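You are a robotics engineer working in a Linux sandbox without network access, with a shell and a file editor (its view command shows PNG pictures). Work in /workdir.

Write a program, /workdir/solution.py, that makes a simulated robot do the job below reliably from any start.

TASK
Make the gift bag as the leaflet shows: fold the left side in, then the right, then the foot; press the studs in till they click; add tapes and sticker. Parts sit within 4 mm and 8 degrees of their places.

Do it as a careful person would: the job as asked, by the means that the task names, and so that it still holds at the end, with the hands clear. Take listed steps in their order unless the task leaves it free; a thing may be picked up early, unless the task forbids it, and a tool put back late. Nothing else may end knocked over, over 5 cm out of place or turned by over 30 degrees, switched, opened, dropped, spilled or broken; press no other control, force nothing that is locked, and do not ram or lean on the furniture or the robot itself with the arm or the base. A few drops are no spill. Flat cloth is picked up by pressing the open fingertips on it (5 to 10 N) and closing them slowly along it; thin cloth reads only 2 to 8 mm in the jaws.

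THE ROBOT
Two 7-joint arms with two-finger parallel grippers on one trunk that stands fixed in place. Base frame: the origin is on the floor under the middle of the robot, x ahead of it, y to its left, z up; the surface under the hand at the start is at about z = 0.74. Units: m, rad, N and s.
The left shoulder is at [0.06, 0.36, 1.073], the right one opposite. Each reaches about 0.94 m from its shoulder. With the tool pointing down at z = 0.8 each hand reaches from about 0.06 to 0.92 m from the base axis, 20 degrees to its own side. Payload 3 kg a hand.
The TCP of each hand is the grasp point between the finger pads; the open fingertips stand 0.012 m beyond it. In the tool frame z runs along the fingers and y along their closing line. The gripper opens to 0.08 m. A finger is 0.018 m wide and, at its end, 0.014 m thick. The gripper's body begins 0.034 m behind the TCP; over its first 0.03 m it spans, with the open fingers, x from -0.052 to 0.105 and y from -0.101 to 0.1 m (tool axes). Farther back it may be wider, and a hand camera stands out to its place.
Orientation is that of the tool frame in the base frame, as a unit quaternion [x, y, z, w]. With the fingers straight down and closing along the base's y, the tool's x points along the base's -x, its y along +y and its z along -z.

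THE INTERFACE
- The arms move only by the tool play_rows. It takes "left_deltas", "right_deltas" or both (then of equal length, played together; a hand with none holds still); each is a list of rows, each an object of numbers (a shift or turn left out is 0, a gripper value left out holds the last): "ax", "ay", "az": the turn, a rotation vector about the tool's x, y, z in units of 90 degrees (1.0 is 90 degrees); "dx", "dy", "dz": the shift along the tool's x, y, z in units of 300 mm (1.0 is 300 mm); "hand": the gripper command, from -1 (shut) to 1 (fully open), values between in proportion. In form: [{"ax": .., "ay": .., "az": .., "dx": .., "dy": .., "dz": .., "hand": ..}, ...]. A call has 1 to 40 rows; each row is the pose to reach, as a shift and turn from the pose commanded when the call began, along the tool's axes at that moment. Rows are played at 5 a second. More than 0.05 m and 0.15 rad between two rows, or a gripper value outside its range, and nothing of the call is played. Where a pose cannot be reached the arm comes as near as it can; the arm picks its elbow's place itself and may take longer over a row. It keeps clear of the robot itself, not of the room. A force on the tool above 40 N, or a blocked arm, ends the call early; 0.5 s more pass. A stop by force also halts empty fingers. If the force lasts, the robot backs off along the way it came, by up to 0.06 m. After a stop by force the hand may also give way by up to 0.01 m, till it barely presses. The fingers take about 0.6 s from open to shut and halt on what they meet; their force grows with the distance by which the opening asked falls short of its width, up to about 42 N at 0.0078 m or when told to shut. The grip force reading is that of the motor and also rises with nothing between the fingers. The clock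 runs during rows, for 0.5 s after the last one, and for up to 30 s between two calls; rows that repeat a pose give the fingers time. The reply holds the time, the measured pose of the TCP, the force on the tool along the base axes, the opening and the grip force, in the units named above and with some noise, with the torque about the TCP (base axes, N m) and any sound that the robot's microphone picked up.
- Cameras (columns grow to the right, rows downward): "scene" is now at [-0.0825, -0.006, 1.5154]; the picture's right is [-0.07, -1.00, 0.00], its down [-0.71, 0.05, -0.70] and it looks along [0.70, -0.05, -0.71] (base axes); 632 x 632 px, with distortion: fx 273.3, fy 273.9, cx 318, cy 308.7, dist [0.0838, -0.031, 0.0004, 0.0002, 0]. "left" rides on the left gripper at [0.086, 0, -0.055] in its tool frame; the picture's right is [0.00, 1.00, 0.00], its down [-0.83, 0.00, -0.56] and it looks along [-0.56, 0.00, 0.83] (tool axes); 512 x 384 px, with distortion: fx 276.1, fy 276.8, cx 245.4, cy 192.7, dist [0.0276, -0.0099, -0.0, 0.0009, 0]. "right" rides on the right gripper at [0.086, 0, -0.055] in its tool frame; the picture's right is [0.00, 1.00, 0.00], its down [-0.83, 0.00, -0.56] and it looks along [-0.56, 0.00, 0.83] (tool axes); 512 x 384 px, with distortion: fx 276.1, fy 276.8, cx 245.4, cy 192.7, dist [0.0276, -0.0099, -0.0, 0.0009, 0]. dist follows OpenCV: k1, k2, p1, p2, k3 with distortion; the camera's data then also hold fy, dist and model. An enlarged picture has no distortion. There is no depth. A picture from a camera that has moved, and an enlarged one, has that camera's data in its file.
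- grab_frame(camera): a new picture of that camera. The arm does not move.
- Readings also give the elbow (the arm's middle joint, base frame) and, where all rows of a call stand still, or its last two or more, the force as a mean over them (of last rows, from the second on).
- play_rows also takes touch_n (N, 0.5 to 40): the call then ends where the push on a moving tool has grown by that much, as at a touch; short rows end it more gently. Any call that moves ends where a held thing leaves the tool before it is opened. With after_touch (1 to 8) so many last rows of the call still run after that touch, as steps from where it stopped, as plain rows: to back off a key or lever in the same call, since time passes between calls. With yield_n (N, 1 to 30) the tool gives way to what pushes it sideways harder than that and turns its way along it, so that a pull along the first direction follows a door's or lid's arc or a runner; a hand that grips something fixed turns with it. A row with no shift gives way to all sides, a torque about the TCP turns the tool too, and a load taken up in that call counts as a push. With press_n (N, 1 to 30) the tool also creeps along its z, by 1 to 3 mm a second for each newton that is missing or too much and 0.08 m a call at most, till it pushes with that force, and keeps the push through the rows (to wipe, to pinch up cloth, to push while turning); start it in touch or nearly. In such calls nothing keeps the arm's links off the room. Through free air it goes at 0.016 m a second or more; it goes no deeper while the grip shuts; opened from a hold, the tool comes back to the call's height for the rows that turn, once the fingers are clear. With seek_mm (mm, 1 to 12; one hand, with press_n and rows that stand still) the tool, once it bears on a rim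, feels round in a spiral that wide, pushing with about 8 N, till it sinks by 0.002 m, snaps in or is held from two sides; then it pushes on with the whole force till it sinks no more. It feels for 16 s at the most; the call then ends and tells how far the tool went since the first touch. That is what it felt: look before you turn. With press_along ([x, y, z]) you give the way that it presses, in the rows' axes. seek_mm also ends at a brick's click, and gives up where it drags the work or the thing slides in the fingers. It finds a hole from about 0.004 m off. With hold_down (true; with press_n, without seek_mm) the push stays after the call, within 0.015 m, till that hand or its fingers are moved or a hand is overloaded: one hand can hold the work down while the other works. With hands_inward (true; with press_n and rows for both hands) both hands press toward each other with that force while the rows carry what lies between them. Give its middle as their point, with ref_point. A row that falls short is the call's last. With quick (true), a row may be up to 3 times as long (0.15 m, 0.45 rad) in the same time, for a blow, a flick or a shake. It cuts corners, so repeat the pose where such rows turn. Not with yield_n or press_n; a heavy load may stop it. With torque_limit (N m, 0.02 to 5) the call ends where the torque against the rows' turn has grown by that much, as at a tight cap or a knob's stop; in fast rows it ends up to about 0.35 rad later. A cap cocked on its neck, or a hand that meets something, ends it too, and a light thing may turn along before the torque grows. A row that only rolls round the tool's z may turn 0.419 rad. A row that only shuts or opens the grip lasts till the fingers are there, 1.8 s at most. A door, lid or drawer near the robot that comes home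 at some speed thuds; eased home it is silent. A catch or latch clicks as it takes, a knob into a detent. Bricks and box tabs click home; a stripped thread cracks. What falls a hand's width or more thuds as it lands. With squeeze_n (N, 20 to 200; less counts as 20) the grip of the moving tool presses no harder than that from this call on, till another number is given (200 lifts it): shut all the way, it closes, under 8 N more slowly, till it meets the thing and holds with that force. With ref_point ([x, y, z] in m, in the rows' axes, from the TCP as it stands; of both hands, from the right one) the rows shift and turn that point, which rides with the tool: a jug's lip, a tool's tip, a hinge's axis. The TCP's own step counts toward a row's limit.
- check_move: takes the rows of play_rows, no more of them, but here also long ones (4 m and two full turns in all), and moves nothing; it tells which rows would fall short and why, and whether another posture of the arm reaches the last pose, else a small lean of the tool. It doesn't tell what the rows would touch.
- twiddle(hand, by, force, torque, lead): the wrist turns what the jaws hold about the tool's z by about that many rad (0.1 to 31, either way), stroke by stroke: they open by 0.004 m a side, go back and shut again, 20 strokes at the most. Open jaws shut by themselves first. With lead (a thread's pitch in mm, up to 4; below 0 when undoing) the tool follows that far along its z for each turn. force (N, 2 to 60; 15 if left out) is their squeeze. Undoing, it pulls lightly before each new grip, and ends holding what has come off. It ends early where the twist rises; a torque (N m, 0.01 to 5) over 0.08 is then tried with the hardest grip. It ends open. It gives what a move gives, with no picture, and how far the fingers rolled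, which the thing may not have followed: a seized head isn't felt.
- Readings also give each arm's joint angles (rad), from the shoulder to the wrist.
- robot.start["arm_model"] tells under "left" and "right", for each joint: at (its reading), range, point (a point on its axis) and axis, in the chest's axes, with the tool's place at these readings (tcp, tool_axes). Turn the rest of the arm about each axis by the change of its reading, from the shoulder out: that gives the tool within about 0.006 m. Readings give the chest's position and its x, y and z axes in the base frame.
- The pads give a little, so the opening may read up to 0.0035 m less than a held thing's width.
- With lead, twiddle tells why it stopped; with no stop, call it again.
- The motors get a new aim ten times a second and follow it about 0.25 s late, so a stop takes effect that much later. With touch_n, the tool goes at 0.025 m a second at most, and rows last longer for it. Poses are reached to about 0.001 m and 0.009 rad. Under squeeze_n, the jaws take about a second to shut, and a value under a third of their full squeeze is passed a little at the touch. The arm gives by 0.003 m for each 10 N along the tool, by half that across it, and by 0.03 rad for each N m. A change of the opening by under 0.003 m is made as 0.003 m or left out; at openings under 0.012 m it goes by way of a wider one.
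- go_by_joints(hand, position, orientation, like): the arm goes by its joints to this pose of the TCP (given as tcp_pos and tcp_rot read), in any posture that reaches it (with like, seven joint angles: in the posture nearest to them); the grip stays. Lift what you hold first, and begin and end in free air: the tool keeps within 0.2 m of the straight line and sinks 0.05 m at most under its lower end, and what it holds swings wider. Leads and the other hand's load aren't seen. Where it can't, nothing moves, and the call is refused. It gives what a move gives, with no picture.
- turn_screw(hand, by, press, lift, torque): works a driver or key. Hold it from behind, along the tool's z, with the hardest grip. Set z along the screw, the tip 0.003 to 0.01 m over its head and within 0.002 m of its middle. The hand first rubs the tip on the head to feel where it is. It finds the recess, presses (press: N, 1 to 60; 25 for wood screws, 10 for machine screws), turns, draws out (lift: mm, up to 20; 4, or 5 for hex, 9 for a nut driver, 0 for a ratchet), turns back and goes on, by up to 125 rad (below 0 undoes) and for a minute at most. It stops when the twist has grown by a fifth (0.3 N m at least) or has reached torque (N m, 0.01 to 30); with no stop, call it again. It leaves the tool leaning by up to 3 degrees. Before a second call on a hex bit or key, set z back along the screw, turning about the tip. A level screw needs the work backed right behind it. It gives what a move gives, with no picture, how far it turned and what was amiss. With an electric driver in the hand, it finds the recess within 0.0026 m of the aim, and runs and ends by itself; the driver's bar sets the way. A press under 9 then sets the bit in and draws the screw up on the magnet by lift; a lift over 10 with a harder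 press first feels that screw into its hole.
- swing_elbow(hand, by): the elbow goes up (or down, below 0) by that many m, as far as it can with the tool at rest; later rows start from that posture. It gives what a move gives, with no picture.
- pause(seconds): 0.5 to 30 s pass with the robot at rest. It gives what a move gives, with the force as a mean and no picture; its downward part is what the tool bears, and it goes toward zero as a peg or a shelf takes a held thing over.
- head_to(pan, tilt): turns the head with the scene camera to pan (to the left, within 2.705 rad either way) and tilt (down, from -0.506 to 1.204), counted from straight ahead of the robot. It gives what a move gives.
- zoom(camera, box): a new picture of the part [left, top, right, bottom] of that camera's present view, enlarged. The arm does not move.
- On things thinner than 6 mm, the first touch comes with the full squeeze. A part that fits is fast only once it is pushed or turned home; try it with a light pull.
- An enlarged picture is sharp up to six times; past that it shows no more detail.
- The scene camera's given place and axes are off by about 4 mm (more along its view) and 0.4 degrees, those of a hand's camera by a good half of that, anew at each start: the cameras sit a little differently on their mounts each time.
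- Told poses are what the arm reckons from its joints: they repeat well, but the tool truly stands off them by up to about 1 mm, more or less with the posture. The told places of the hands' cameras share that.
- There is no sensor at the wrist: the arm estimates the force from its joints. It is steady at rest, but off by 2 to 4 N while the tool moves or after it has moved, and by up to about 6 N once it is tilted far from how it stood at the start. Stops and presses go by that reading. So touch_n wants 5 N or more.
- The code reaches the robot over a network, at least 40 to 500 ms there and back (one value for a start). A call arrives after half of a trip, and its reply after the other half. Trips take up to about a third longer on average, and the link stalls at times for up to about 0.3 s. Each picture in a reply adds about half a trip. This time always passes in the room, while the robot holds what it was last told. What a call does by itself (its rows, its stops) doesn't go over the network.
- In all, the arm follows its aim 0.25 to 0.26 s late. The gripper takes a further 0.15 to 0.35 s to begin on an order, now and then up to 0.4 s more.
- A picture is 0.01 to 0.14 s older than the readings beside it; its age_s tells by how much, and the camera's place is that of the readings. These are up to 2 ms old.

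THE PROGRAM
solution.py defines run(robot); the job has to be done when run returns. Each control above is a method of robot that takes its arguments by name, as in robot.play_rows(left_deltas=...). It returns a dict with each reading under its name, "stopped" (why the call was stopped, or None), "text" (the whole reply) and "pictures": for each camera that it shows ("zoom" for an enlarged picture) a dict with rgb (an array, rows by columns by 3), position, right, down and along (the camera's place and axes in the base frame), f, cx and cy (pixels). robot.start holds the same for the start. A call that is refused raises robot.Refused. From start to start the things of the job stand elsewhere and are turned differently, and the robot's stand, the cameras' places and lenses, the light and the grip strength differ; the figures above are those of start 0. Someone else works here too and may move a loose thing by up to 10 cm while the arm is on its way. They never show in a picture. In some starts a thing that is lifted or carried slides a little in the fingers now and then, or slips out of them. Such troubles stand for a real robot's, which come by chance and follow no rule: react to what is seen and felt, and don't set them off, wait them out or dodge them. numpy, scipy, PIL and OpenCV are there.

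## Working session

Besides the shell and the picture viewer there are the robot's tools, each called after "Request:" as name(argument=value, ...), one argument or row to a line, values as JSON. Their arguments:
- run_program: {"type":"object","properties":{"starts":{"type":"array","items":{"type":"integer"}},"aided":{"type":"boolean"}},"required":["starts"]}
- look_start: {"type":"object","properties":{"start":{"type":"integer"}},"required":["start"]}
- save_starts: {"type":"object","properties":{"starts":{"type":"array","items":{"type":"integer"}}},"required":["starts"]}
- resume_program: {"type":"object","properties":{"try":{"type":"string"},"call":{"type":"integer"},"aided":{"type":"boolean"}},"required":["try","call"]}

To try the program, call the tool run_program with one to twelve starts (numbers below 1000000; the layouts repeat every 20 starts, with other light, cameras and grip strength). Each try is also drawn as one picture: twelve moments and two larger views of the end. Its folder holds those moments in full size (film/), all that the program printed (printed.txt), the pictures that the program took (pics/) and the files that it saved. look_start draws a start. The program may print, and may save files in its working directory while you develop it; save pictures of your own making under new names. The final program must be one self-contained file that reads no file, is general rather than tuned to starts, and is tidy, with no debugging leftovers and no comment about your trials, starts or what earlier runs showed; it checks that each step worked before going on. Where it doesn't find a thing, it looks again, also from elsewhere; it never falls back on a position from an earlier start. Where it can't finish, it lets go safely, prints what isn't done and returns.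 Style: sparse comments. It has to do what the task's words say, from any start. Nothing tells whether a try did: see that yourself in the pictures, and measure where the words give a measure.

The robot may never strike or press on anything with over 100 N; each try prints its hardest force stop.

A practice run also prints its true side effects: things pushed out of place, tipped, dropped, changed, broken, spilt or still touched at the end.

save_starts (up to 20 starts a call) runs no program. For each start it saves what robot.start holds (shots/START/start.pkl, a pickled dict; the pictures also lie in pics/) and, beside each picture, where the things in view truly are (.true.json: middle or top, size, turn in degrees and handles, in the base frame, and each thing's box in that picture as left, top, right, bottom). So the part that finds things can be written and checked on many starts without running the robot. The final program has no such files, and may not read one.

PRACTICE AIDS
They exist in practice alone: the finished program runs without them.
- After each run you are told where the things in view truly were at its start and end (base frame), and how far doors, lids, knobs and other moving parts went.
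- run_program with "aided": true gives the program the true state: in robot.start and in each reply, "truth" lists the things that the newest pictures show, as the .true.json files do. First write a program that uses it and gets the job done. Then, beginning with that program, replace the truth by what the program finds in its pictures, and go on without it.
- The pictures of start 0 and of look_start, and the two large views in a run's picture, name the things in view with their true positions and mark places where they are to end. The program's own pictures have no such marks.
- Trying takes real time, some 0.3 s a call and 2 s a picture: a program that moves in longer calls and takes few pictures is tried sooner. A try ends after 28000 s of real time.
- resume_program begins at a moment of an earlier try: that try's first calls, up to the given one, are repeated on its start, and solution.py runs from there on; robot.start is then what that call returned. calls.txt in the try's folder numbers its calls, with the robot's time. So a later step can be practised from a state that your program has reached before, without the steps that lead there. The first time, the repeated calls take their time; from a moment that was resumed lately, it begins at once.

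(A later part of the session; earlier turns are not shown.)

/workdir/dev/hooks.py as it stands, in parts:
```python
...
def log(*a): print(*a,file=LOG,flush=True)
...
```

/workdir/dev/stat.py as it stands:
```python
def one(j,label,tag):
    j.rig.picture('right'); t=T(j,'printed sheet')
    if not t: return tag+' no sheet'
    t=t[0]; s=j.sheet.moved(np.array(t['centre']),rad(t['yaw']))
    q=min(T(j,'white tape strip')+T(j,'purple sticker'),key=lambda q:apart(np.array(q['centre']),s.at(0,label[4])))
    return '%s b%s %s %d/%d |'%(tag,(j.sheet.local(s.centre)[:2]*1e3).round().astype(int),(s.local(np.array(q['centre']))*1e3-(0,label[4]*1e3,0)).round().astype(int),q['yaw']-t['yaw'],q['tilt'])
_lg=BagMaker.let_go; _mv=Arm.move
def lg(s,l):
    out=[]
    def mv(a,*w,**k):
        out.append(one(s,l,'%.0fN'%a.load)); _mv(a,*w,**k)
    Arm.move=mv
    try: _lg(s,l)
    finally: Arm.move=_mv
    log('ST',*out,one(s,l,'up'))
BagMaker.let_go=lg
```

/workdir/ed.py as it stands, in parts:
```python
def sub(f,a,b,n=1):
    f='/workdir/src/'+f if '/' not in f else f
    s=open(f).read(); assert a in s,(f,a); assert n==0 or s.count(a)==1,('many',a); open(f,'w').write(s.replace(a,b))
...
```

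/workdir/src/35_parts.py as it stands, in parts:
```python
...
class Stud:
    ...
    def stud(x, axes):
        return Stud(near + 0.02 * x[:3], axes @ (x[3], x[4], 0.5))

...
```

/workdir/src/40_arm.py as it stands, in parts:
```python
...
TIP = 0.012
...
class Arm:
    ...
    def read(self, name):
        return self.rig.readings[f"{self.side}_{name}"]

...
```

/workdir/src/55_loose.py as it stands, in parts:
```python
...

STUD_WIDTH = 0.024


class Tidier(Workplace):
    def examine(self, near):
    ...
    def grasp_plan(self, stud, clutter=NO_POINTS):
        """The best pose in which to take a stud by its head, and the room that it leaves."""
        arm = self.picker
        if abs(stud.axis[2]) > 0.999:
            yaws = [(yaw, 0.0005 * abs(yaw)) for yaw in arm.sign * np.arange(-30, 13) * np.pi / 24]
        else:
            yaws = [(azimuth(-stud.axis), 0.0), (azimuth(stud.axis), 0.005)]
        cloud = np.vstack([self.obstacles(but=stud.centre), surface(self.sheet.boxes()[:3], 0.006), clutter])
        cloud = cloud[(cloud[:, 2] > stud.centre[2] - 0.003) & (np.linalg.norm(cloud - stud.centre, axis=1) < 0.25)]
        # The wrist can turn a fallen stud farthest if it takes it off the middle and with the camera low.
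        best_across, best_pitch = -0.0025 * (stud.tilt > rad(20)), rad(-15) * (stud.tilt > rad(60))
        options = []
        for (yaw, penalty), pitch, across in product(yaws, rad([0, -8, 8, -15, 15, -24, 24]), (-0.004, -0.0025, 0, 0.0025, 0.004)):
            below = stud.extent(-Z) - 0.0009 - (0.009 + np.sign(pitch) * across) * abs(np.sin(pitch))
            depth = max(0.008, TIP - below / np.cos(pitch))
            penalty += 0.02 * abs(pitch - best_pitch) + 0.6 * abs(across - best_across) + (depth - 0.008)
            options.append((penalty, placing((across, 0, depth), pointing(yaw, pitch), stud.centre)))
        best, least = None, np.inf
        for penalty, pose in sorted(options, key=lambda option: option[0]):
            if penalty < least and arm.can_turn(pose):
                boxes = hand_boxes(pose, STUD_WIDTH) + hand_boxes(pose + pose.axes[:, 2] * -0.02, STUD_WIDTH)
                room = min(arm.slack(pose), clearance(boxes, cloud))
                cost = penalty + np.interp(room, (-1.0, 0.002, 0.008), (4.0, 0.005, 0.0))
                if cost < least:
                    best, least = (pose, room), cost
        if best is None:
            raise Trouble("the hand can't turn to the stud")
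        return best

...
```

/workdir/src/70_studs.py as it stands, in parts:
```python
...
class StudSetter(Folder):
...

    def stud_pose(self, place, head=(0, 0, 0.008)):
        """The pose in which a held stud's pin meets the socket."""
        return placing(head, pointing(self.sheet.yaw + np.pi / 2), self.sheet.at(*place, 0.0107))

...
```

Request:
run_program(
  starts=[100,119,121],
  aided=true,
)

```text
start 100: the program ran to its end; ended at 162 s after 91 calls; force stops 0; side effects: none; picture: runs/112_start100/film.png
truly, at the start (base frame, m): printed sheet middle [0.708, 0.084, 0.74], turned -99.0 degrees; white tape strip middle [0.639, -0.302, 0.785], turned -66.0 degrees; white tape strip middle [0.694, -0.278, 0.785], turned -66.0 degrees; purple sticker middle [0.753, -0.25, 0.786], turned -66.0 degrees; gold press stud middle [0.689, 0.266, 0.747], turned 38.0 degrees; gold press stud middle [0.815, 0.303, 0.747], turned 67.0 degrees; gold press stud middle [0.645, 0.16, 0.748], turned -151.0 degrees; stud holder middle [0.718, 0.34, 0.748], turned -90.0 degrees; tape strip holder middle [0.707, -0.294, 0.762], turned -66.0 degrees; printed sheet right flap middle [0.69, -0.039, 0.756], turned to 19.7 degrees (shut 180.0, open 0.0); printed sheet left flap middle [0.728, 0.206, 0.756], turned to 19.7 degrees (shut 180.0, open 0.0); printed sheet foot flap middle [0.581, 0.104, 0.751], turned to 32.0 degrees (shut 180.0, open 0.0)
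truly, at the end (base frame, m): printed sheet middle [0.708, 0.079, 0.74], turned -99.0 degrees; white tape strip middle [0.639, -0.302, 0.785], turned -66.0 degrees; white tape strip middle [0.694, -0.278, 0.785], turned -66.0 degrees; purple sticker middle [0.753, -0.25, 0.786], turned -66.0 degrees; gold press stud middle [0.7, 0.418, 0.747], turned -44.0 degrees; gold press stud middle [0.8, 0.419, 0.747], turned 67.0 degrees; gold press stud middle [0.639, 0.416, 0.747], turned -149.0 degrees; stud holder middle [0.718, 0.34, 0.748], turned -90.0 degrees; printed sheet left flap middle [0.728, 0.202, 0.754], turned to 16.4 degrees (shut 180.0, open 0.0); printed sheet foot flap middle [0.581, 0.099, 0.751], turned to 32.0 degrees (shut 180.0, open 0.0); bagged purple dress middle [0.304, -0.764, 0.845], turned 90.0 degrees; leaflet middle [0.984, 0.091, 0.873], turned -90.0 degrees
truly, parts that move: printed sheet right flap turns from 180 (shut) to 0 (open) degrees: 19.7 at the start, 19.6 to 19.7 on the way, 19.6 at the end; printed sheet left flap turns from 180 (shut) to 0 (open) degrees: 19.7 at the start, 10.7 to 19.7 on the way, 16.4 at the end; printed sheet foot flap turns from 180 (shut) to 0 (open) degrees: 32 at the start, 32 to 32 on the way, 32 at the end
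['ok', 'ok', 'ok', 'ok']

start 119: the program ran to its end; ended at 143 s after 91 calls; force stops 0; side effects: none; picture: runs/112_start119/film.png
truly, at the start (base frame, m): printed sheet middle [0.522, -0.186, 0.74], turned -81.0 degrees; white tape strip middle [0.537, -0.45, 0.785], turned -66.0 degrees; white tape strip middle [0.592, -0.425, 0.785], turned -66.0 degrees; purple sticker middle [0.65, -0.396, 0.786], turned -66.0 degrees; gold press stud middle [0.521, -0.114, 0.748], turned -52.0 degrees; gold press stud middle [0.579, 0.007, 0.747], turned 65.0 degrees; tape strip holder middle [0.605, -0.441, 0.762], turned -66.0 degrees; printed sheet right flap middle [0.543, -0.308, 0.756], turned to 19.6 degrees (shut 180.0, open 0.0); printed sheet left flap middle [0.503, -0.064, 0.756], turned to 19.6 degrees (shut 180.0, open 0.0); printed sheet foot flap middle [0.396, -0.207, 0.751], turned to 32.0 degrees (shut 180.0, open 0.0); stud holder middle [0.518, 0.19, 0.748], turned -90.0 degrees
truly, at the end (base frame, m): printed sheet middle [0.522, -0.186, 0.74], turned -81.0 degrees; white tape strip middle [0.537, -0.45, 0.785], turned -66.0 degrees; white tape strip middle [0.592, -0.425, 0.785], turned -66.0 degrees; purple sticker middle [0.65, -0.396, 0.786], turned -66.0 degrees; gold press stud middle [0.518, 0.266, 0.747], turned 177.0 degrees; gold press stud middle [0.58, 0.259, 0.747], turned 148.0 degrees; stud holder middle [0.518, 0.19, 0.748], turned -90.0 degrees; printed sheet left flap middle [0.503, -0.064, 0.754], turned to 17.3 degrees (shut 180.0, open 0.0); tape strip holder middle [0.605, -0.441, 0.762], turned -66.0 degrees; printed sheet right flap middle [0.544, -0.308, 0.756], turned to 19.6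 degrees (shut 180.0, open 0.0); leaflet middle [0.777, -0.127, 0.873], turned -91.0 degrees; printed sheet foot flap middle [0.396, -0.207, 0.751], turned to 32.0 degrees (shut 180.0, open 0.0)
truly, parts that move: printed sheet right flap turns from 180 (shut) to 0 (open) degrees: 19.6 at the start, 19.6 to 19.6 on the way, 19.6 at the end; printed sheet left flap turns from 180 (shut) to 0 (open) degrees: 19.6 at the start, 17.3 to 19.6 on the way, 17.3 at the end; printed sheet foot flap turns from 180 (shut) to 0 (open) degrees: 32 at the start, 32 to 32 on the way, 32 at the end
['ok', 'ok', 'ok', 'ok']

start 121: the program ran to its end; ended at 169 s after 91 calls; force stops 0; side effects: none; picture: runs/112_start121/film.png
truly, at the start (base frame, m): printed sheet middle [0.478, -0.086, 0.74], turned -92.0 degrees; white tape strip middle [0.453, -0.358, 0.785], turned -90.0 degrees; white tape strip middle [0.513, -0.357, 0.785], turned -90.0 degrees; purple sticker middle [0.578, -0.355, 0.786], turned -90.0 degrees; gold press stud middle [0.465, -0.026, 0.748], turned 18.0 degrees; tape strip holder middle [0.518, -0.377, 0.762], turned -90.0 degrees; printed sheet right flap middle [0.475, -0.21, 0.756], turned to 19.7 degrees (shut 180.0, open 0.0); stud holder middle [0.468, 0.19, 0.748], turned -90.0 degrees; printed sheet left flap middle [0.484, 0.037, 0.756], turned to 19.7 degrees (shut 180.0, open 0.0); leaflet middle [0.723, -0.071, 0.873], turned -90.0 degrees; printed sheet foot flap middle [0.35, -0.082, 0.751], turned to 32.0 degrees (shut 180.0, open 0.0)
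truly, at the end (base frame, m): printed sheet middle [0.478, -0.087, 0.74], turned -92.0 degrees; white tape strip middle [0.453, -0.358, 0.785], turned -90.0 degrees; white tape strip middle [0.513, -0.357, 0.785], turned -90.0 degrees; purple sticker middle [0.578, -0.355, 0.786], turned -90.0 degrees; gold press stud middle [0.4, 0.32, 0.747], turned -115.0 degrees; gold press stud middle [0.46, 0.26, 0.747], turned 18.0 degrees; gold press stud middle [0.4, 0.26, 0.747], turned -162.0 degrees; stud holder middle [0.468, 0.19, 0.748], turned -90.0 degrees; printed sheet left flap middle [0.483, 0.037, 0.754], turned to 16.7 degrees (shut 180.0, open 0.0); printed sheet foot flap middle [0.35, -0.082, 0.751], turned to 32.0 degrees (shut 180.0, open 0.0); tape strip holder middle [0.518, -0.377, 0.762], turned -90.0 degrees; leaflet middle [0.723, -0.071, 0.873], turned -90.0 degrees; printed sheet right flap middle [0.475, -0.211, 0.756], turned to 19.6 degrees (shut 180.0, open 0.0)
truly, parts that move: printed sheet right flap turns from 180 (shut) to 0 (open) degrees: 19.7 at the start, 19.6 to 19.7 on the way, 19.6 at the end; printed sheet left flap turns from 180 (shut) to 0 (open) degrees: 19.7 at the start, 13.5 to 19.7 on the way, 16.7 at the end; printed sheet foot flap turns from 180 (shut) to 0 (open) degrees: 32 at the start, 32 to 32 on the way, 32 at the end
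['ok', 'ok', 'ok', 'ok']
```

```bash
cd /workdir && for d in runs/112*; do echo $d; grep -E "grasp_plan|carry|!" $d/log.txt | sed -E 's/ +/ /g' | cut -c1-90; done
```

```text
runs/112_start100
 26 48 grasp_plan yaw 0 pitch 0 at [0. 0. 4.5] room 0.0091
 33 64 carry [ 1.1 -1.1 0.9]
 44 81 grasp_plan yaw 83 pitch 0 at [4. 0. 4.5] room 0.0063
 51 97 carry [ 0. -1. 2.8]
 62 115 grasp_plan yaw 0 pitch 0 at [0. 0. 4.5] room 0.0162
 69 128 carry [ 0. -1.3 0.3]
 80 146 grasp_plan yaw 0 pitch 0 at [0. 0. 4.5] room 0.0249
 87 158 carry [ 0.1 -0.6 1. ]
runs/112_start119
 26 44 grasp_plan yaw -83 pitch 0 at [-2.5 0. 7.9] room 0.0076
 33 57 carry [ 0.9 -0.6 -4.1]
 44 73 grasp_plan yaw -83 pitch 0 at [-4. 0. 4.5] room 0.0063
 51 84 carry [ 0.1 -0.4 -0.4]
 62 99 grasp_plan yaw 0 pitch -15 at [-2.5 0. 10.8] room 0.0160
 69 112 carry [-0.6 1. -3.5]
 80 128 grasp_plan yaw 0 pitch 0 at [0. 0. 4.5] room 0.0159
 87 138 carry [ 0.5 -0.9 -0.2]
runs/112_start121
 26 51 grasp_plan yaw 0 pitch 0 at [0. 0. 4.5] room 0.0152
 33 67 carry [ 0.1 -0.3 0.5]
 44 86 grasp_plan yaw 0 pitch 0 at [0. 0. 4.5] room 0.0131
 51 101 carry [ 0. -0.2 0.3]
 62 119 grasp_plan yaw 0 pitch 0 at [-2.5 0. 4.5] room 0.0069
 69 134 carry [-0.1 -0. 0.3]
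 80 151 grasp_plan yaw 0 pitch 0 at [0. 0. 4.5] room 0.0166
 87 164 carry [-0.2 -0.1 -0.4]
```

```bash
cd /workdir && for d in runs/112_start100 runs/112_start121; do grep -E "survey|examine|set_aside" $d/log.txt | sed -E "s/ +/ /g; s/ true .*'\]//; s/err \[[^]]*\]//" | cut -c1-110; done; sed -n 44,52p runs/112_start121/calls.txt | tr '\n' ';'
```

```text
 5 4 survey S(0.727 0.075 -99)  0.3 ang [20. 17. 27.] studs [[661, 150], [832, 294]] fix 3
 22 37 survey S(0.707 0.084 -99)  -0.0 ang [20. 20. 32.] studs [[645, 159], [814, 302]] fix 3
 26 48 examine at [645.3 160.7 750.4] tilt 0 az 0  true tilt 0
 37 69 set_aside [640. 420. 749.7] pitch 0
 40 72 survey S(0.707 0.080 -99)  0.0 ang [17. 20. 32.] studs [[639, 415], [814, 302], [695, 267]] fix 3
 44 81 examine at [689.1 267.4 749.4] tilt 0 az 0  true tilt 0
 55 103 set_aside [700. 420. 749.7] pitch 0
 58 106 survey S(0.707 0.080 -99)  0.0 ang [17. 20. 32.] studs [[639, 416], [700, 418], [814, 302]] fix 3
 62 115 examine at [815.2 304.5 749.4] tilt 0 az 0  true tilt 0
 73 134 set_aside [800. 420. 749.7] pitch 0
 76 137 survey S(0.707 0.080 -99)  0.0 ang [17. 20. 32.] studs [[639, 416], [700, 418], [799, 417]] fix 3
 80 146 examine at [701. 420. 749.4] tilt 0 az 0  true tilt 0
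 91 162 set_aside [700. 420. 749.7] pitch 0
 5 4 survey S(0.478 -0.086 -92)  0.3 ang [20. 21. 33.] studs [[381, 180], [350, 63], [466, -26]] fix 3
 22 40 survey S(0.477 -0.086 -92)  -0.0 ang [20. 20. 33.] studs [[384, 181], [351, 63], [466, -27]] fix 3
 26 51 examine at [464.8 -25.6 749.9] tilt 0 az 0  true tilt 0
 37 73 set_aside [460. 260. 749.2] pitch 0
 40 76 survey S(0.477 -0.087 -92)  -0.1 ang [17. 20. 33.] studs [[383, 181], [351, 63], [460, 259]] fix 3
 44 86 examine at [350.9 65.5 748.9] tilt 0 az 0  true tilt 0
 55 107 set_aside [400. 260. 749.2] pitch 0
 58 110 survey S(0.477 -0.087 -92)  -0.1 ang [17. 20. 33.] studs [[399, 258], [383, 181], [460, 259]] fix 3
 62 119 examine at [382.6 183.1 748.9] tilt 0 az 0  true tilt 0
 73 139 set_aside [400. 320. 749.2] pitch 0
 76 142 survey S(0.477 -0.087 -92)  -0.1 ang [17. 20. 33.] studs [[399, 318], [399, 258], [459, 259]] fix 3
 80 151 examine at [459.6 260.6 748.9] tilt 0 az 0  true tilt 0
 91 169 set_aside [460. 260. 749.2] pitch 0
44 86.0 s zoom;45 89.6 s play_rows;46 89.9 s grab_frame;47 91.3 s play_rows;48 93.4 s play_rows;49 94.8 s play_rows;50 96.0 s play_rows;51 101.0 s play_rows;52 101.3 s grab_frame;
```

```bash
cd /workdir && cat > /tmp/e.py <<'E'
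from ed import *
sub('55_loose.py','STUD_WIDTH = 0.024\n','STUD_WIDTH = 0.024\n# Where the head of an upright stud sits beyond the TCP: as deep in the jaws as lets it reach its socket.\nSTUD_DEPTH = 0.006\n')
sub('55_loose.py','cloud[:, 2] > stud.centre[2] - 0.003','cloud[:, 2] > stud.centre[2] - 0.005')
sub('55_loose.py','depth = max(0.008, TIP - below / np.cos(pitch))','depth = max(STUD_DEPTH, TIP - below / np.cos(pitch))')
sub('55_loose.py','(depth - 0.008)','(depth - STUD_DEPTH)')
sub('70_studs.py','head=(0, 0, 0.008)','head=(0, 0, STUD_DEPTH)')
E
./py.sh /tmp/e.py && ./build.sh dev/hooks.py dev/stat.py
```

```text
1755 solution.py
```

Request:
run_program(
  starts=[83,102,117,119,121,123,125,126,127,128],
  aided=true,
)

```text
start 83: the program ran to its end; ended at 1197 s after 597 calls; force stops 0; side effects: none; picture: runs/113_start83/film.png
truly, at the start (base frame, m): printed sheet middle [0.49, 0.015, 0.74], turned -110.0 degrees; white tape strip middle [0.368, -0.167, 0.785], turned -102.0 degrees; white tape strip middle [0.426, -0.18, 0.785], turned -102.0 degrees; purple sticker middle [0.49, -0.192, 0.786], turned -102.0 degrees; gold press stud middle [0.315, 0.262, 0.747], turned 33.0 degrees; gold press stud middle [0.36, 0.357, 0.747], turned 167.0 degrees; gold press stud middle [0.327, 0.165, 0.747], turned 81.0 degrees; stud holder middle [0.468, 0.29, 0.748], turned -90.0 degrees; printed sheet left flap middle [0.532, 0.131, 0.756], turned to 19.7 degrees (shut 180.0, open 0.0); tape strip holder middle [0.427, -0.201, 0.762], turned -102.0 degrees; printed sheet right flap middle [0.45, -0.102, 0.756], turned to 19.7 degrees (shut 180.0, open 0.0); leaflet middle [0.736, 0.011, 0.873], turned -90.0 degrees; printed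 sheet foot flap middle [0.369, 0.058, 0.751], turned to 32.0 degrees (shut 180.0, open 0.0)
truly, at the end (base frame, m): printed sheet middle [0.509, 0.098, 0.74], turned -91.0 degrees; white tape strip middle [0.368, -0.167, 0.785], turned -102.0 degrees; white tape strip middle [0.426, -0.18, 0.785], turned -102.0 degrees; purple sticker middle [0.49, -0.192, 0.786], turned -102.0 degrees; gold press stud middle [0.42, 0.099, 0.749], turned 31.0 degrees; gold press stud middle [0.421, 0.154, 0.749], turned 168.0 degrees; stud holder middle [0.468, 0.29, 0.748], turned -90.0 degrees; tape strip holder middle [0.427, -0.201, 0.762], turned -102.0 degrees
truly, parts that move: printed sheet left flap turns from 180 (shut) to 0 (open) degrees: 19.7 at the start, 17.7 to 180.3 on the way, 179.6 at the end; printed sheet right flap turns from 180 (shut) to 0 (open) degrees: 19.7 at the start, 19.5 to 180.3 on the way, 179.7 at the end; printed sheet foot flap turns from 180 (shut) to 0 (open) degrees: 32 at the start, 32 to 180.3 on the way, 179.6 at the end
folding the left side: the move stopped (stopped in row 6 (left hand): the held thing left the tool; the commanded pose is now the measured one)
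folding the left side: the stud isn't to be seen there
setting stud 2: the stud missed its socket
setting stud 2: the stud isn't to be seen there
setting stud 3: no loose stud is to be seen
setting stud 3: no loose stud is to be seen
setting stud 3: no loose stud is to be seen
setting stud 3: no loose stud is to be seen
setting stud 3: no loose stud is to be seen
setting stud 3: no loose stud is to be seen
Not done: setting stud 3; laying the first tape; smoothing the first tape; laying the second tape; smoothing the second tape; laying the sticker; smoothing the sticker; leaving the bag well on the table

start 102: the program ran to its end; ended at 572 s after 288 calls; force stops 0; side effects: none; picture: runs/113_start102/film.png
truly, at the start (base frame, m): printed sheet middle [0.427, -0.11, 0.74], turned -109.0 degrees; white tape strip middle [0.34, -0.448, 0.785], turned -74.0 degrees; white tape strip middle [0.398, -0.432, 0.785], turned -74.0 degrees; purple sticker middle [0.46, -0.412, 0.786], turned -74.0 degrees; gold press stud middle [0.49, 0.142, 0.747], turned -99.0 degrees; gold press stud middle [0.439, -0.093, 0.748], turned 32.0 degrees; gold press stud middle [0.521, -0.063, 0.748], turned -70.0 degrees; leaflet middle [0.685, -0.097, 0.873], turned -92.0 degrees; printed sheet left flap middle [0.468, 0.007, 0.756], turned to 19.5 degrees (shut 180.0, open 0.0); printed sheet right flap middle [0.388, -0.227, 0.756], turned to 19.5 degrees (shut 180.0, open 0.0); tape strip holder middle [0.408, -0.449, 0.762], turned -74.0 degrees; stud holder middle [0.418, 0.19, 0.748], turned -90.0 degrees; printed sheet foot flap middle [0.306, -0.068, 0.751], turned to 32.0 degrees (shut 180.0, open 0.0)
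truly, at the end (base frame, m): printed sheet middle [0.454, -0.061, 0.74], turned -90.0 degrees; white tape strip middle [0.34, -0.448, 0.785], turned -74.0 degrees; white tape strip middle [0.398, -0.432, 0.785], turned -74.0 degrees; purple sticker middle [0.46, -0.412, 0.786], turned -74.0 degrees; gold press stud middle [0.365, -0.06, 0.749], turned -61.0 degrees; gold press stud middle [0.373, -0.007, 0.752], turned 38.0 degrees; tape strip holder middle [0.408, -0.449, 0.762], turned -74.0 degrees; box lid middle [0.58, 0.82, 0.897], turned -90.0 degrees
truly, parts that move: printed sheet left flap turns from 180 (shut) to 0 (open) degrees: 19.5 at the start, 13.9 to 180.3 on the way, 179.6 at the end; printed sheet right flap turns from 180 (shut) to 0 (open) degrees: 19.5 at the start, 18.6 to 180.3 on the way, 179.7 at the end; printed sheet foot flap turns from 180 (shut) to 0 (open) degrees: 32 at the start, 32 to 180.3 on the way, 179.6 at the end
setting stud 2: the stud isn't to be seen there
setting stud 2: the stud isn't to be seen there
setting stud 2: the stud isn't to be seen there
setting stud 2: the stud isn't to be seen there
setting stud 2: the stud isn't to be seen there
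setting stud 2: the stud isn't to be seen there
Not done: setting stud 2; setting stud 3; laying the first tape; smoothing the first tape; laying the second tape; smoothing the second tape; laying the sticker; smoothing the sticker; leaving the bag well on the table

start 117: the program ran to its end; ended at 790 s after 423 calls; force stops 1, the hardest at 42 N; side effects: none; picture: runs/113_start117/film.png
truly, at the start (base frame, m): printed sheet middle [0.399, -0.142, 0.74], turned 76.0 degrees; white tape strip middle [0.467, -0.402, 0.785], turned -104.0 degrees; white tape strip middle [0.525, -0.417, 0.785], turned -104.0 degrees; purple sticker middle [0.589, -0.431, 0.786], turned -104.0 degrees; gold press stud middle [0.512, 0.173, 0.747], turned -85.0 degrees; leaflet middle [0.665, -0.028, 0.873], turned -88.0 degrees; stud holder middle [0.418, 0.19, 0.748], turned -90.0 degrees; printed sheet left flap middle [0.369, -0.262, 0.756], turned to 19.5 degrees (shut 180.0, open 0.0); printed sheet foot flap middle [0.523, -0.172, 0.751], turned to 32.0 degrees (shut 180.0, open 0.0); tape strip holder middle [0.525, -0.437, 0.762], turned -104.0 degrees; printed sheet right flap middle [0.427, -0.021, 0.756], turned to 19.5 degrees (shut 180.0, open 0.0)
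truly, at the end (base frame, m): printed sheet middle [0.366, -0.044, 0.74], turned -87.0 degrees; white tape strip middle [0.446, -0.038, 0.744], turned -86.0 degrees; white tape strip middle [0.33, -0.045, 0.744], turned -87.0 degrees; purple sticker middle [0.388, -0.043, 0.744], turned -87.0 degrees; gold press stud middle [0.277, -0.049, 0.749], turned -81.0 degrees; gold press stud middle [0.274, 0.006, 0.749], turned 170.0 degrees; gold press stud middle [0.28, -0.104, 0.749], turned 15.0 degrees; tape strip holder middle [0.525, -0.437, 0.762], turned -104.0 degrees; box lid middle [0.58, 0.82, 0.897], turned -90.0 degrees
truly, parts that move: printed sheet left flap turns from 180 (shut) to 0 (open) degrees: 19.5 at the start, 17.4 to 180.3 on the way, 179.6 at the end; printed sheet foot flap turns from 180 (shut) to 0 (open) degrees: 32 at the start, 32 to 180.3 on the way, 179.6 at the end; printed sheet right flap turns from 180 (shut) to 0 (open) degrees: 19.5 at the start, 18.8 to 180.3 on the way, 179.7 at the end
setting stud 3: the fingers missed the stud
setting stud 3: the stud missed its socket
The gift bag is made.

start 119: the program ran to its end; ended at 1920 s after 1198 calls; force stops 1, the hardest at 41 N; side effects: none; picture: runs/113_start119/film.png
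truly, at the start (base frame, m): printed sheet middle [0.522, -0.186, 0.74], turned -81.0 degrees; white tape strip middle [0.537, -0.45, 0.785], turned -66.0 degrees; white tape strip middle [0.592, -0.425, 0.785], turned -66.0 degrees; purple sticker middle [0.65, -0.396, 0.786], turned -66.0 degrees; gold press stud middle [0.521, -0.114, 0.748], turned -52.0 degrees; gold press stud middle [0.579, 0.007, 0.747], turned 65.0 degrees; tape strip holder middle [0.605, -0.441, 0.762], turned -66.0 degrees; printed sheet right flap middle [0.543, -0.308, 0.756], turned to 19.6 degrees (shut 180.0, open 0.0); printed sheet left flap middle [0.503, -0.064, 0.756], turned to 19.6 degrees (shut 180.0, open 0.0); printed sheet foot flap middle [0.396, -0.207, 0.751], turned to 32.0 degrees (shut 180.0, open 0.0); stud holder middle [0.518, 0.19, 0.748], turned -90.0 degrees
truly, at the end (base frame, m): printed sheet middle [0.696, 0.304, 0.74], turned -17.0 degrees; white tape strip middle [0.537, -0.45, 0.785], turned -66.0 degrees; white tape strip middle [0.592, -0.425, 0.785], turned -66.0 degrees; purple sticker middle [0.65, -0.396, 0.786], turned -66.0 degrees; gold press stud middle [0.617, 0.236, 0.749], turned 99.0 degrees; gold press stud middle [0.67, 0.219, 0.749], turned -35.0 degrees; tape strip holder middle [0.605, -0.441, 0.762], turned -66.0 degrees
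truly, parts that move: printed sheet right flap turns from 180 (shut) to 0 (open) degrees: 19.6 at the start, 19.6 to 180.3 on the way, 179.7 at the end; printed sheet left flap turns from 180 (shut) to 0 (open) degrees: 19.6 at the start, 19.4 to 180.3 on the way, 179.6 at the end; printed sheet foot flap turns from 180 (shut) to 0 (open) degrees: 32 at the start, 32 to 180.3 on the way, 179.6 at the end
folding the left side: the move stopped (stopped in row 24 (left hand): the held thing left the tool; the commanded pose is now the measured one)
setting stud 1: the move stopped (stopped in row 9 (left hand): the held thing left the tool; the commanded pose is now the measured one)
setting stud 1: the stud missed its socket
setting stud 2: the stud doesn't click
setting stud 2: there is no room round the sheet
setting stud 2: the sheet isn't where it was
setting stud 2: the stud missed its socket
setting stud 3: no loose stud is to be seen
setting stud 3: no loose stud is to be seen
setting stud 3: no loose stud is to be seen
setting stud 3: no loose stud is to be seen
setting stud 3: no loose stud is to be seen
setting stud 3: no loose stud is to be seen
Not done: setting stud 3; laying the first tape; smoothing the first tape; laying the second tape; smoothing the second tape; laying the sticker; smoothing the sticker; leaving the bag well on the table

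start 121: the program ran to its end; ended at 759 s after 399 calls; force stops 1, the hardest at 41 N; side effects: none; picture: runs/113_start121/film.png
truly, at the start (base frame, m): printed sheet middle [0.478, -0.086, 0.74], turned -92.0 degrees; white tape strip middle [0.453, -0.358, 0.785], turned -90.0 degrees; white tape strip middle [0.513, -0.357, 0.785], turned -90.0 degrees; purple sticker middle [0.578, -0.355, 0.786], turned -90.0 degrees; gold press stud middle [0.465, -0.026, 0.748], turned 18.0 degrees; tape strip holder middle [0.518, -0.377, 0.762], turned -90.0 degrees; printed sheet right flap middle [0.475, -0.21, 0.756], turned to 19.7 degrees (shut 180.0, open 0.0); stud holder middle [0.468, 0.19, 0.748], turned -90.0 degrees; printed sheet left flap middle [0.484, 0.037, 0.756], turned to 19.7 degrees (shut 180.0, open 0.0); leaflet middle [0.723, -0.071, 0.873], turned -90.0 degrees; printed sheet foot flap middle [0.35, -0.082, 0.751], turned to 32.0 degrees (shut 180.0, open 0.0)
truly, at the end (base frame, m): printed sheet middle [0.48, 0.004, 0.74], turned -93.0 degrees; white tape strip middle [0.453, -0.358, 0.785], turned -90.0 degrees; white tape strip middle [0.513, -0.357, 0.785], turned -90.0 degrees; purple sticker middle [0.578, -0.355, 0.786], turned -90.0 degrees; gold press stud middle [0.391, 0.008, 0.749], turned -117.0 degrees; gold press stud middle [0.4, 0.063, 0.752], turned -119.0 degrees; tape strip holder middle [0.518, -0.377, 0.762], turned -90.0 degrees
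truly, parts that move: printed sheet right flap turns from 180 (shut) to 0 (open) degrees: 19.7 at the start, 19.6 to 180.3 on the way, 179.7 at the end; printed sheet left flap turns from 180 (shut) to 0 (open) degrees: 19.7 at the start, 19.2 to 180.3 on the way, 179.6 at the end; printed sheet foot flap turns from 180 (shut) to 0 (open) degrees: 32 at the start, 32 to 180.3 on the way, 179.6 at the end
folding the left side: the move stopped (stopped in row 18 (left hand): the held thing left the tool; the commanded pose is now the measured one)
setting stud 2: the stud missed its socket
setting stud 2: the stud missed its socket
setting stud 2: the stud missed its socket
setting stud 2: the stud isn't to be seen there
setting stud 2: the stud isn't to be seen there
setting stud 2: the stud isn't to be seen there
Not done: setting stud 2; setting stud 3; laying the first tape; smoothing the first tape; laying the second tape; smoothing the second tape; laying the sticker; smoothing the sticker; leaving the bag well on the table

start 123: the program ran to its end; ended at 1058 s after 549 calls; force stops 0; side effects: none; picture: runs/113_start123/film.png
truly, at the start (base frame, m): printed sheet middle [0.49, 0.015, 0.74], turned -109.0 degrees; white tape strip middle [0.368, -0.167, 0.785], turned -102.0 degrees; white tape strip middle [0.426, -0.18, 0.785], turned -102.0 degrees; purple sticker middle [0.49, -0.191, 0.786], turned -102.0 degrees; gold press stud middle [0.315, 0.262, 0.747], turned 33.0 degrees; gold press stud middle [0.36, 0.357, 0.747], turned 167.0 degrees; gold press stud middle [0.327, 0.165, 0.747], turned 81.0 degrees; leaflet middle [0.736, 0.011, 0.873], turned -90.0 degrees; stud holder middle [0.468, 0.29, 0.748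], turned -90.0 degrees; printed sheet left flap middle [0.532, 0.131, 0.756], turned to 19.7 degrees (shut 180.0, open 0.0); tape strip holder middle [0.427, -0.2, 0.762], turned -102.0 degrees; printed sheet right flap middle [0.45, -0.102, 0.756], turned to 19.7 degrees (shut 180.0, open 0.0); printed sheet foot flap middle [0.369, 0.058, 0.751], turned to 32.0 degrees (shut 180.0, open 0.0)
truly, at the end (base frame, m): printed sheet middle [0.5, 0.093, 0.74], turned -92.0 degrees; white tape strip middle [0.368, -0.167, 0.785], turned -102.0 degrees; white tape strip middle [0.426, -0.18, 0.785], turned -102.0 degrees; purple sticker middle [0.49, -0.191, 0.786], turned -102.0 degrees; gold press stud middle [0.411, 0.097, 0.749], turned 165.0 degrees; gold press stud middle [0.413, 0.152, 0.749], turned 78.0 degrees; stud holder middle [0.468, 0.29, 0.748], turned -90.0 degrees; tape strip holder middle [0.427, -0.2, 0.762], turned -102.0 degrees
truly, parts that move: printed sheet left flap turns from 180 (shut) to 0 (open) degrees: 19.7 at the start, 17.7 to 180.3 on the way, 179.6 at the end; printed sheet right flap turns from 180 (shut) to 0 (open) degrees: 19.7 at the start, 19.2 to 180.3 on the way, 179.7 at the end; printed sheet foot flap turns from 180 (shut) to 0 (open) degrees: 32 at the start, 32 to 180.3 on the way, 179.6 at the end
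folding the left side: the stud isn't to be seen there
setting stud 1: the stud missed its socket
setting stud 3: no loose stud is to be seen
setting stud 3: no loose stud is to be seen
setting stud 3: no loose stud is to be seen
setting stud 3: no loose stud is to be seen
setting stud 3: no loose stud is to be seen
setting stud 3: no loose stud is to be seen
Not done: setting stud 3; laying the first tape; smoothing the first tape; laying the second tape; smoothing the second tape; laying the sticker; smoothing the sticker; leaving the bag well on the table

start 125: the program ran to its end; ended at 564 s after 336 calls; force stops 0; side effects: none; picture: runs/113_start125/film.png
truly, at the start (base frame, m): printed sheet middle [0.414, 0.028, 0.74], turned -110.0 degrees; white tape strip middle [0.368, -0.285, 0.785], turned -121.0 degrees; white tape strip middle [0.42, -0.316, 0.785], turned -121.0 degrees; purple sticker middle [0.477, -0.348, 0.786], turned -121.0 degrees; printed sheet right flap middle [0.373, -0.089, 0.756], turned to 19.7 degrees (shut 180.0, open 0.0); leaflet middle [0.681, 0.124, 0.873], turned -92.0 degrees; tape strip holder middle [0.414, -0.336, 0.762], turned -121.0 degrees; stud holder middle [0.418, 0.29, 0.748], turned -90.0 degrees; printed sheet left flap middle [0.458, 0.143, 0.756], turned to 19.7 degrees (shut 180.0, open 0.0); printed sheet foot flap middle [0.294, 0.072, 0.751], turned to 32.0 degrees (shut 180.0, open 0.0)
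truly, at the end (base frame, m): printed sheet middle [0.444, 0.08, 0.74], turned -89.0 degrees; white tape strip middle [0.408, 0.081, 0.744], turned -89.0 degrees; white tape strip middle [0.523, 0.082, 0.744], turned -89.0 degrees; purple sticker middle [0.466, 0.081, 0.744], turned -89.0 degrees; gold press stud middle [0.353, 0.133, 0.749], turned -7.0 degrees; gold press stud middle [0.356, 0.023, 0.749], turned -18.0 degrees; gold press stud middle [0.355, 0.078, 0.749], turned 176.0 degrees; tape strip holder middle [0.414, -0.336, 0.762], turned -121.0 degrees; stud holder middle [0.418, 0.29, 0.748], turned -90.0 degrees
truly, parts that move: printed sheet right flap turns from 180 (shut) to 0 (open) degrees: 19.7 at the start, 17.4 to 180.3 on the way, 179.7 at the end; printed sheet left flap turns from 180 (shut) to 0 (open) degrees: 19.7 at the start, 19.7 to 180.3 on the way, 179.6 at the end; printed sheet foot flap turns from 180 (shut) to 0 (open) degrees: 32 at the start, 32 to 180.3 on the way, 179.6 at the end
The gift bag is made.

start 126: the program ran to its end; ended at 733 s after 452 calls; force stops 1, the hardest at 40 N; side effects: none; picture: runs/113_start126/film.png
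truly, at the start (base frame, m): printed sheet middle [0.457, -0.036, 0.74], turned -64.0 degrees; white tape strip middle [0.488, -0.333, 0.785], turned -124.0 degrees; white tape strip middle [0.538, -0.367, 0.785], turned -124.0 degrees; purple sticker middle [0.592, -0.402, 0.786], turned -124.0 degrees; gold press stud middle [0.593, 0.283, 0.747], turned -99.0 degrees; gold press stud middle [0.425, -0.043, 0.748], turned -37.0 degrees; stud holder middle [0.468, 0.24, 0.748], turned -90.0 degrees; leaflet middle [0.73, -0.039, 0.873], turned -89.0 degrees; printed sheet left flap middle [0.404, 0.075, 0.756], turned to 19.7 degrees (shut 180.0, open 0.0); tape strip holder middle [0.531, -0.386, 0.762], turned -124.0 degrees; printed sheet right flap middle [0.512, -0.147, 0.756], turned to 19.7 degrees (shut 180.0, open 0.0); printed sheet foot flap middle [0.342, -0.092, 0.751], turned to 32.0 degrees (shut 180.0, open 0.0)
truly, at the end (base frame, m): printed sheet middle [0.494, 0.016, 0.74], turned -89.0 degrees; white tape strip middle [0.458, 0.015, 0.744], turned -89.0 degrees; white tape strip middle [0.572, 0.018, 0.744], turned -88.0 degrees; purple sticker middle [0.515, 0.017, 0.744], turned -89.0 degrees; gold press stud middle [0.405, 0.014, 0.749], turned -14.0 degrees; gold press stud middle [0.404, 0.069, 0.749], turned -99.0 degrees; gold press stud middle [0.406, -0.041, 0.749], turned -59.0 degrees; tape strip holder middle [0.531, -0.386, 0.762], turned -124.0 degrees; stud holder middle [0.468, 0.24, 0.748], turned -90.0 degrees
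truly, parts that move: printed sheet left flap turns from 180 (shut) to 0 (open) degrees: 19.7 at the start, 18 to 180.3 on the way, 179.6 at the end; printed sheet right flap turns from 180 (shut) to 0 (open) degrees: 19.7 at the start, 19.5 to 180.3 on the way, 179.7 at the end; printed sheet foot flap turns from 180 (shut) to 0 (open) degrees: 32 at the start, 32 to 180.3 on the way, 179.6 at the end
folding the foot: the move stopped (stopped in row 2 (left hand): the force on the tool passed its limit at 40 N (the readings are from after the stop); the commanded pose is now the measured one)
setting stud 1: the stud has gone
The gift bag is made.

start 127: the program ran to its end; ended at 875 s after 427 calls; force stops 0; side effects: none; picture: runs/113_start127/film.png
truly, at the start (base frame, m): printed sheet middle [0.399, 0.01, 0.74], turned -73.0 degrees; white tape strip middle [0.407, -0.236, 0.785], turned -95.0 degrees; white tape strip middle [0.467, -0.241, 0.785], turned -95.0 degrees; purple sticker middle [0.532, -0.244, 0.786], turned -95.0 degrees; gold press stud middle [0.427, 0.245, 0.747], turned 158.0 degrees; gold press stud middle [0.448, 0.069, 0.748], turned -63.0 degrees; gold press stud middle [0.475, 0.347, 0.747], turned -107.0 degrees; stud holder middle [0.418, 0.29, 0.748], turned -90.0 degrees; printed sheet left flap middle [0.364, 0.129, 0.756], turned to 19.7 degrees (shut 180.0, open 0.0); printed sheet right flap middle [0.437, -0.108, 0.756], turned to 19.7 degrees (shut 180.0, open 0.0); leaflet middle [0.682, 0.01, 0.873], turned -90.0 degrees; tape strip holder middle [0.47, -0.261, 0.762], turned -95.0 degrees; printed sheet foot flap middle [0.277, -0.027, 0.751], turned to 32.0 degrees (shut 180.0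, open 0.0)
truly, at the end (base frame, m): printed sheet middle [0.448, 0.069, 0.74], turned -86.0 degrees; white tape strip middle [0.411, 0.068, 0.744], turned -86.0 degrees; white tape strip middle [0.527, 0.075, 0.744], turned -86.0 degrees; purple sticker middle [0.471, 0.07, 0.744], turned -86.0 degrees; gold press stud middle [0.364, 0.008, 0.749], turned -130.0 degrees; gold press stud middle [0.36, 0.062, 0.749], turned -60.0 degrees; gold press stud middle [0.356, 0.117, 0.749], turned -151.0 degrees; stud holder middle [0.418, 0.29, 0.748], turned -90.0 degrees; tape strip holder middle [0.47, -0.261, 0.762], turned -95.0 degrees
truly, parts that move: printed sheet left flap turns from 180 (shut) to 0 (open) degrees: 19.7 at the start, 19 to 180.3 on the way, 179.6 at the end; printed sheet right flap turns from 180 (shut) to 0 (open) degrees: 19.7 at the start, 19.7 to 180.3 on the way, 179.7 at the end; printed sheet foot flap turns from 180 (shut) to 0 (open) degrees: 32 at the start, 32 to 180.3 on the way, 179.6 at the end
setting stud 2: the move stopped (stopped in row 6 (left hand): the held thing left the tool; the commanded pose is now the measured one)
The gift bag is made.

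start 128: the program ran to its end; ended at 902 s after 520 calls; force stops 0; side effects: press stud does not stay where it was left; press stud does not stay where it was left; picture: runs/113_start128/film.png
truly, at the start (base frame, m): printed sheet middle [0.715, 0.027, 0.74], turned 85.0 degrees; white tape strip middle [0.632, -0.319, 0.785], turned -129.0 degrees; white tape strip middle [0.678, -0.357, 0.785], turned -129.0 degrees; purple sticker middle [0.73, -0.396, 0.786], turned -129.0 degrees; gold press stud middle [0.767, 0.328, 0.747], turned -34.0 degrees; gold press stud middle [0.831, 0.284, 0.747], turned 145.0 degrees; gold press stud middle [0.837, 0.244, 0.747], turned 92.0 degrees; printed sheet left flap middle [0.703, -0.096, 0.756], turned to 19.5 degrees (shut 180.0, open 0.0); stud holder middle [0.718, 0.24, 0.748], turned -90.0 degrees; tape strip holder middle [0.67, -0.375, 0.762], turned -129.0 degrees; printed sheet right flap middle [0.725, 0.15, 0.756], turned to 19.5 degrees (shut 180.0, open 0.0); printed sheet foot flap middle [0.843, 0.016, 0.751], turned to 32.0 degrees (shut 180.0, open 0.0)
truly, at the end (base frame, m): printed sheet middle [0.683, 0.039, 0.74], turned -92.0 degrees; white tape strip middle [0.632, -0.319, 0.785], turned -129.0 degrees; white tape strip middle [0.678, -0.357, 0.785], turned -129.0 degrees; purple sticker middle [0.73, -0.396, 0.786], turned -129.0 degrees; tape strip holder middle [0.67, -0.375, 0.762], turned -129.0 degrees
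truly, parts that move: printed sheet left flap turns from 180 (shut) to 0 (open) degrees: 19.5 at the start, 18.2 to 180.3 on the way, 179.3 at the end; printed sheet right flap turns from 180 (shut) to 0 (open) degrees: 19.5 at the start, 18.1 to 180.3 on the way, 179.4 at the end; printed sheet foot flap turns from 180 (shut) to 0 (open) degrees: 32 at the start, 32 to 180.3 on the way, 166.8 at the end
setting stud 1: the stud missed its socket
setting stud 1: the stud missed its socket
setting stud 1: the stud missed its socket
setting stud 1: no loose stud is to be seen
setting stud 1: no loose stud is to be seen
setting stud 1: no loose stud is to be seen
Not done: setting stud 1; setting stud 2; setting stud 3; laying the first tape; smoothing the first tape; laying the second tape; smoothing the second tape; laying the sticker; smoothing the sticker; leaving the bag well on the table
```

```bash
cd /workdir; cat > ins.py <<'E'
# ins.py TRY: each insertion: in-hand offset, sheet error, result
import sys,glob,re
for d in sorted(glob.glob('/workdir/runs/%s*'%sys.argv[1])):
    L=open(d+'/log.txt').read().splitlines(); o=[]
    for i,l in enumerate(L):
        if 'push_home' in l:
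            c=[x for x in L[max(i-5,0):i] if ' carry ' in x]; r=[x for x in L[max(i-4,0):i] if ' refit ' in x]; f='F' if any('40 N' in x for x in L[i-2:i]) else ''
            g=lambda x:','.join('%.0f'%float(v) for v in re.findall(r'-?[\d.]+',x))
            if r: o.append('%sS%s %s%s'%('h'+g(c[-1].split('carry')[1])+' ' if c else '',g(re.search(r'err \[(.*?)\]',r[-1])[1]) if 'err' in r[-1] else '?','OK' if 'True' in l else 'MISS',f))
            else: o.append('top '+l.split()[-1]+f)
    print(d.split('start')[1],' | '.join(o))
E
python3 ins.py 113; python3 ins.py 111
```

```text
102 h-0,-0,2 S2,0,0 OK | h-1,-0,0 S3,-2,0 MISS
117 h-1,-0,0 S-0,-0,0 OK | h0,0,0 S-0,-2,0 OK | h-0,0,-1 S-1,1,0 MISS | h1,-0,1 S-1,1,0 OK
119 h-0,0,-2 S-1,1,-0 MISS | h0,0,0 S0,0,-0 OK | h1,-0,0 S-0,-1,-0 MISS | h1,-0,0 S-0,-1,-0 MISS | h2,-0,-1 S2,-1,-0 MISS | h1,-0,0 S2,-0,-0 OK
121 h-0,0,0 S3,0,-0 OK | h-1,-0,-1 S4,-2,-0 MISS | h-0,-0,-1 S3,-2,-0 MISS | h-0,-0,-1 S3,-2,-0 MISS
123 h-0,0,-1 S0,-1,1 MISS | h2,1,1 S2,-1,1 OK | h1,1,1 S2,-0,1 OK
125 h0,1,0 S1,-3,0 OK | h1,0,0 S2,-2,0 OK | h-1,1,1 S-1,1,0 OK
126 h1,1,1 S-0,-0,0 OK | h1,0,0 S0,-3,0 OK | h1,0,1 S-1,-0,0 OK
127 h-0,1,0 S2,-3,0 OK | h0,1,1 S-0,-2,0 OK | h0,1,1 S-1,1,0 OK
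128 h-0,1,-1 S3,0,1 MISS | h0,0,-1 S2,-0,1 MISS | h-0,0,-0 S3,-0,1 MISS
83 h-0,0,-0 S2,-1,0 OK | h0,1,-1 S2,-2,0 MISS | h-0,1,-0 S2,-2,0 OK
100 S-0,1,0 OK | S0,-1,0 OK | S-0,3,0 OK
110 S-1,0,-0 OK | S1,-2,-0 OK | S-1,2,-0 OK
111 S-2,-0,-0 OK | S-2,-2,-0 OK | S-2,1,-0 OK
112 S-1,0,-0 OK | S-1,-1,-0 OK | S-1,1,-0 OK
113 S2,0,-0 OK | S2,-1,-0 OK | S-2,1,-0 OK
115 S-1,-0,1 OK | S-1,-1,1 OK | S-1,1,1 OK
116 S-1,-0,0 OK | S-0,-1,0 OK | S-0,1,0 OK
117 S0,-0,0 OK | S-0,-2,0 OK
118 S-1,2,0 OK | S-0,-1,0 OK | S-1,2,0 OK
119 S-0,2,-0 OK | S0,-1,-0 OK
121 S3,0,-0 OK | S3,-2,-0 OK | S0,2,-0 OK
83 
```

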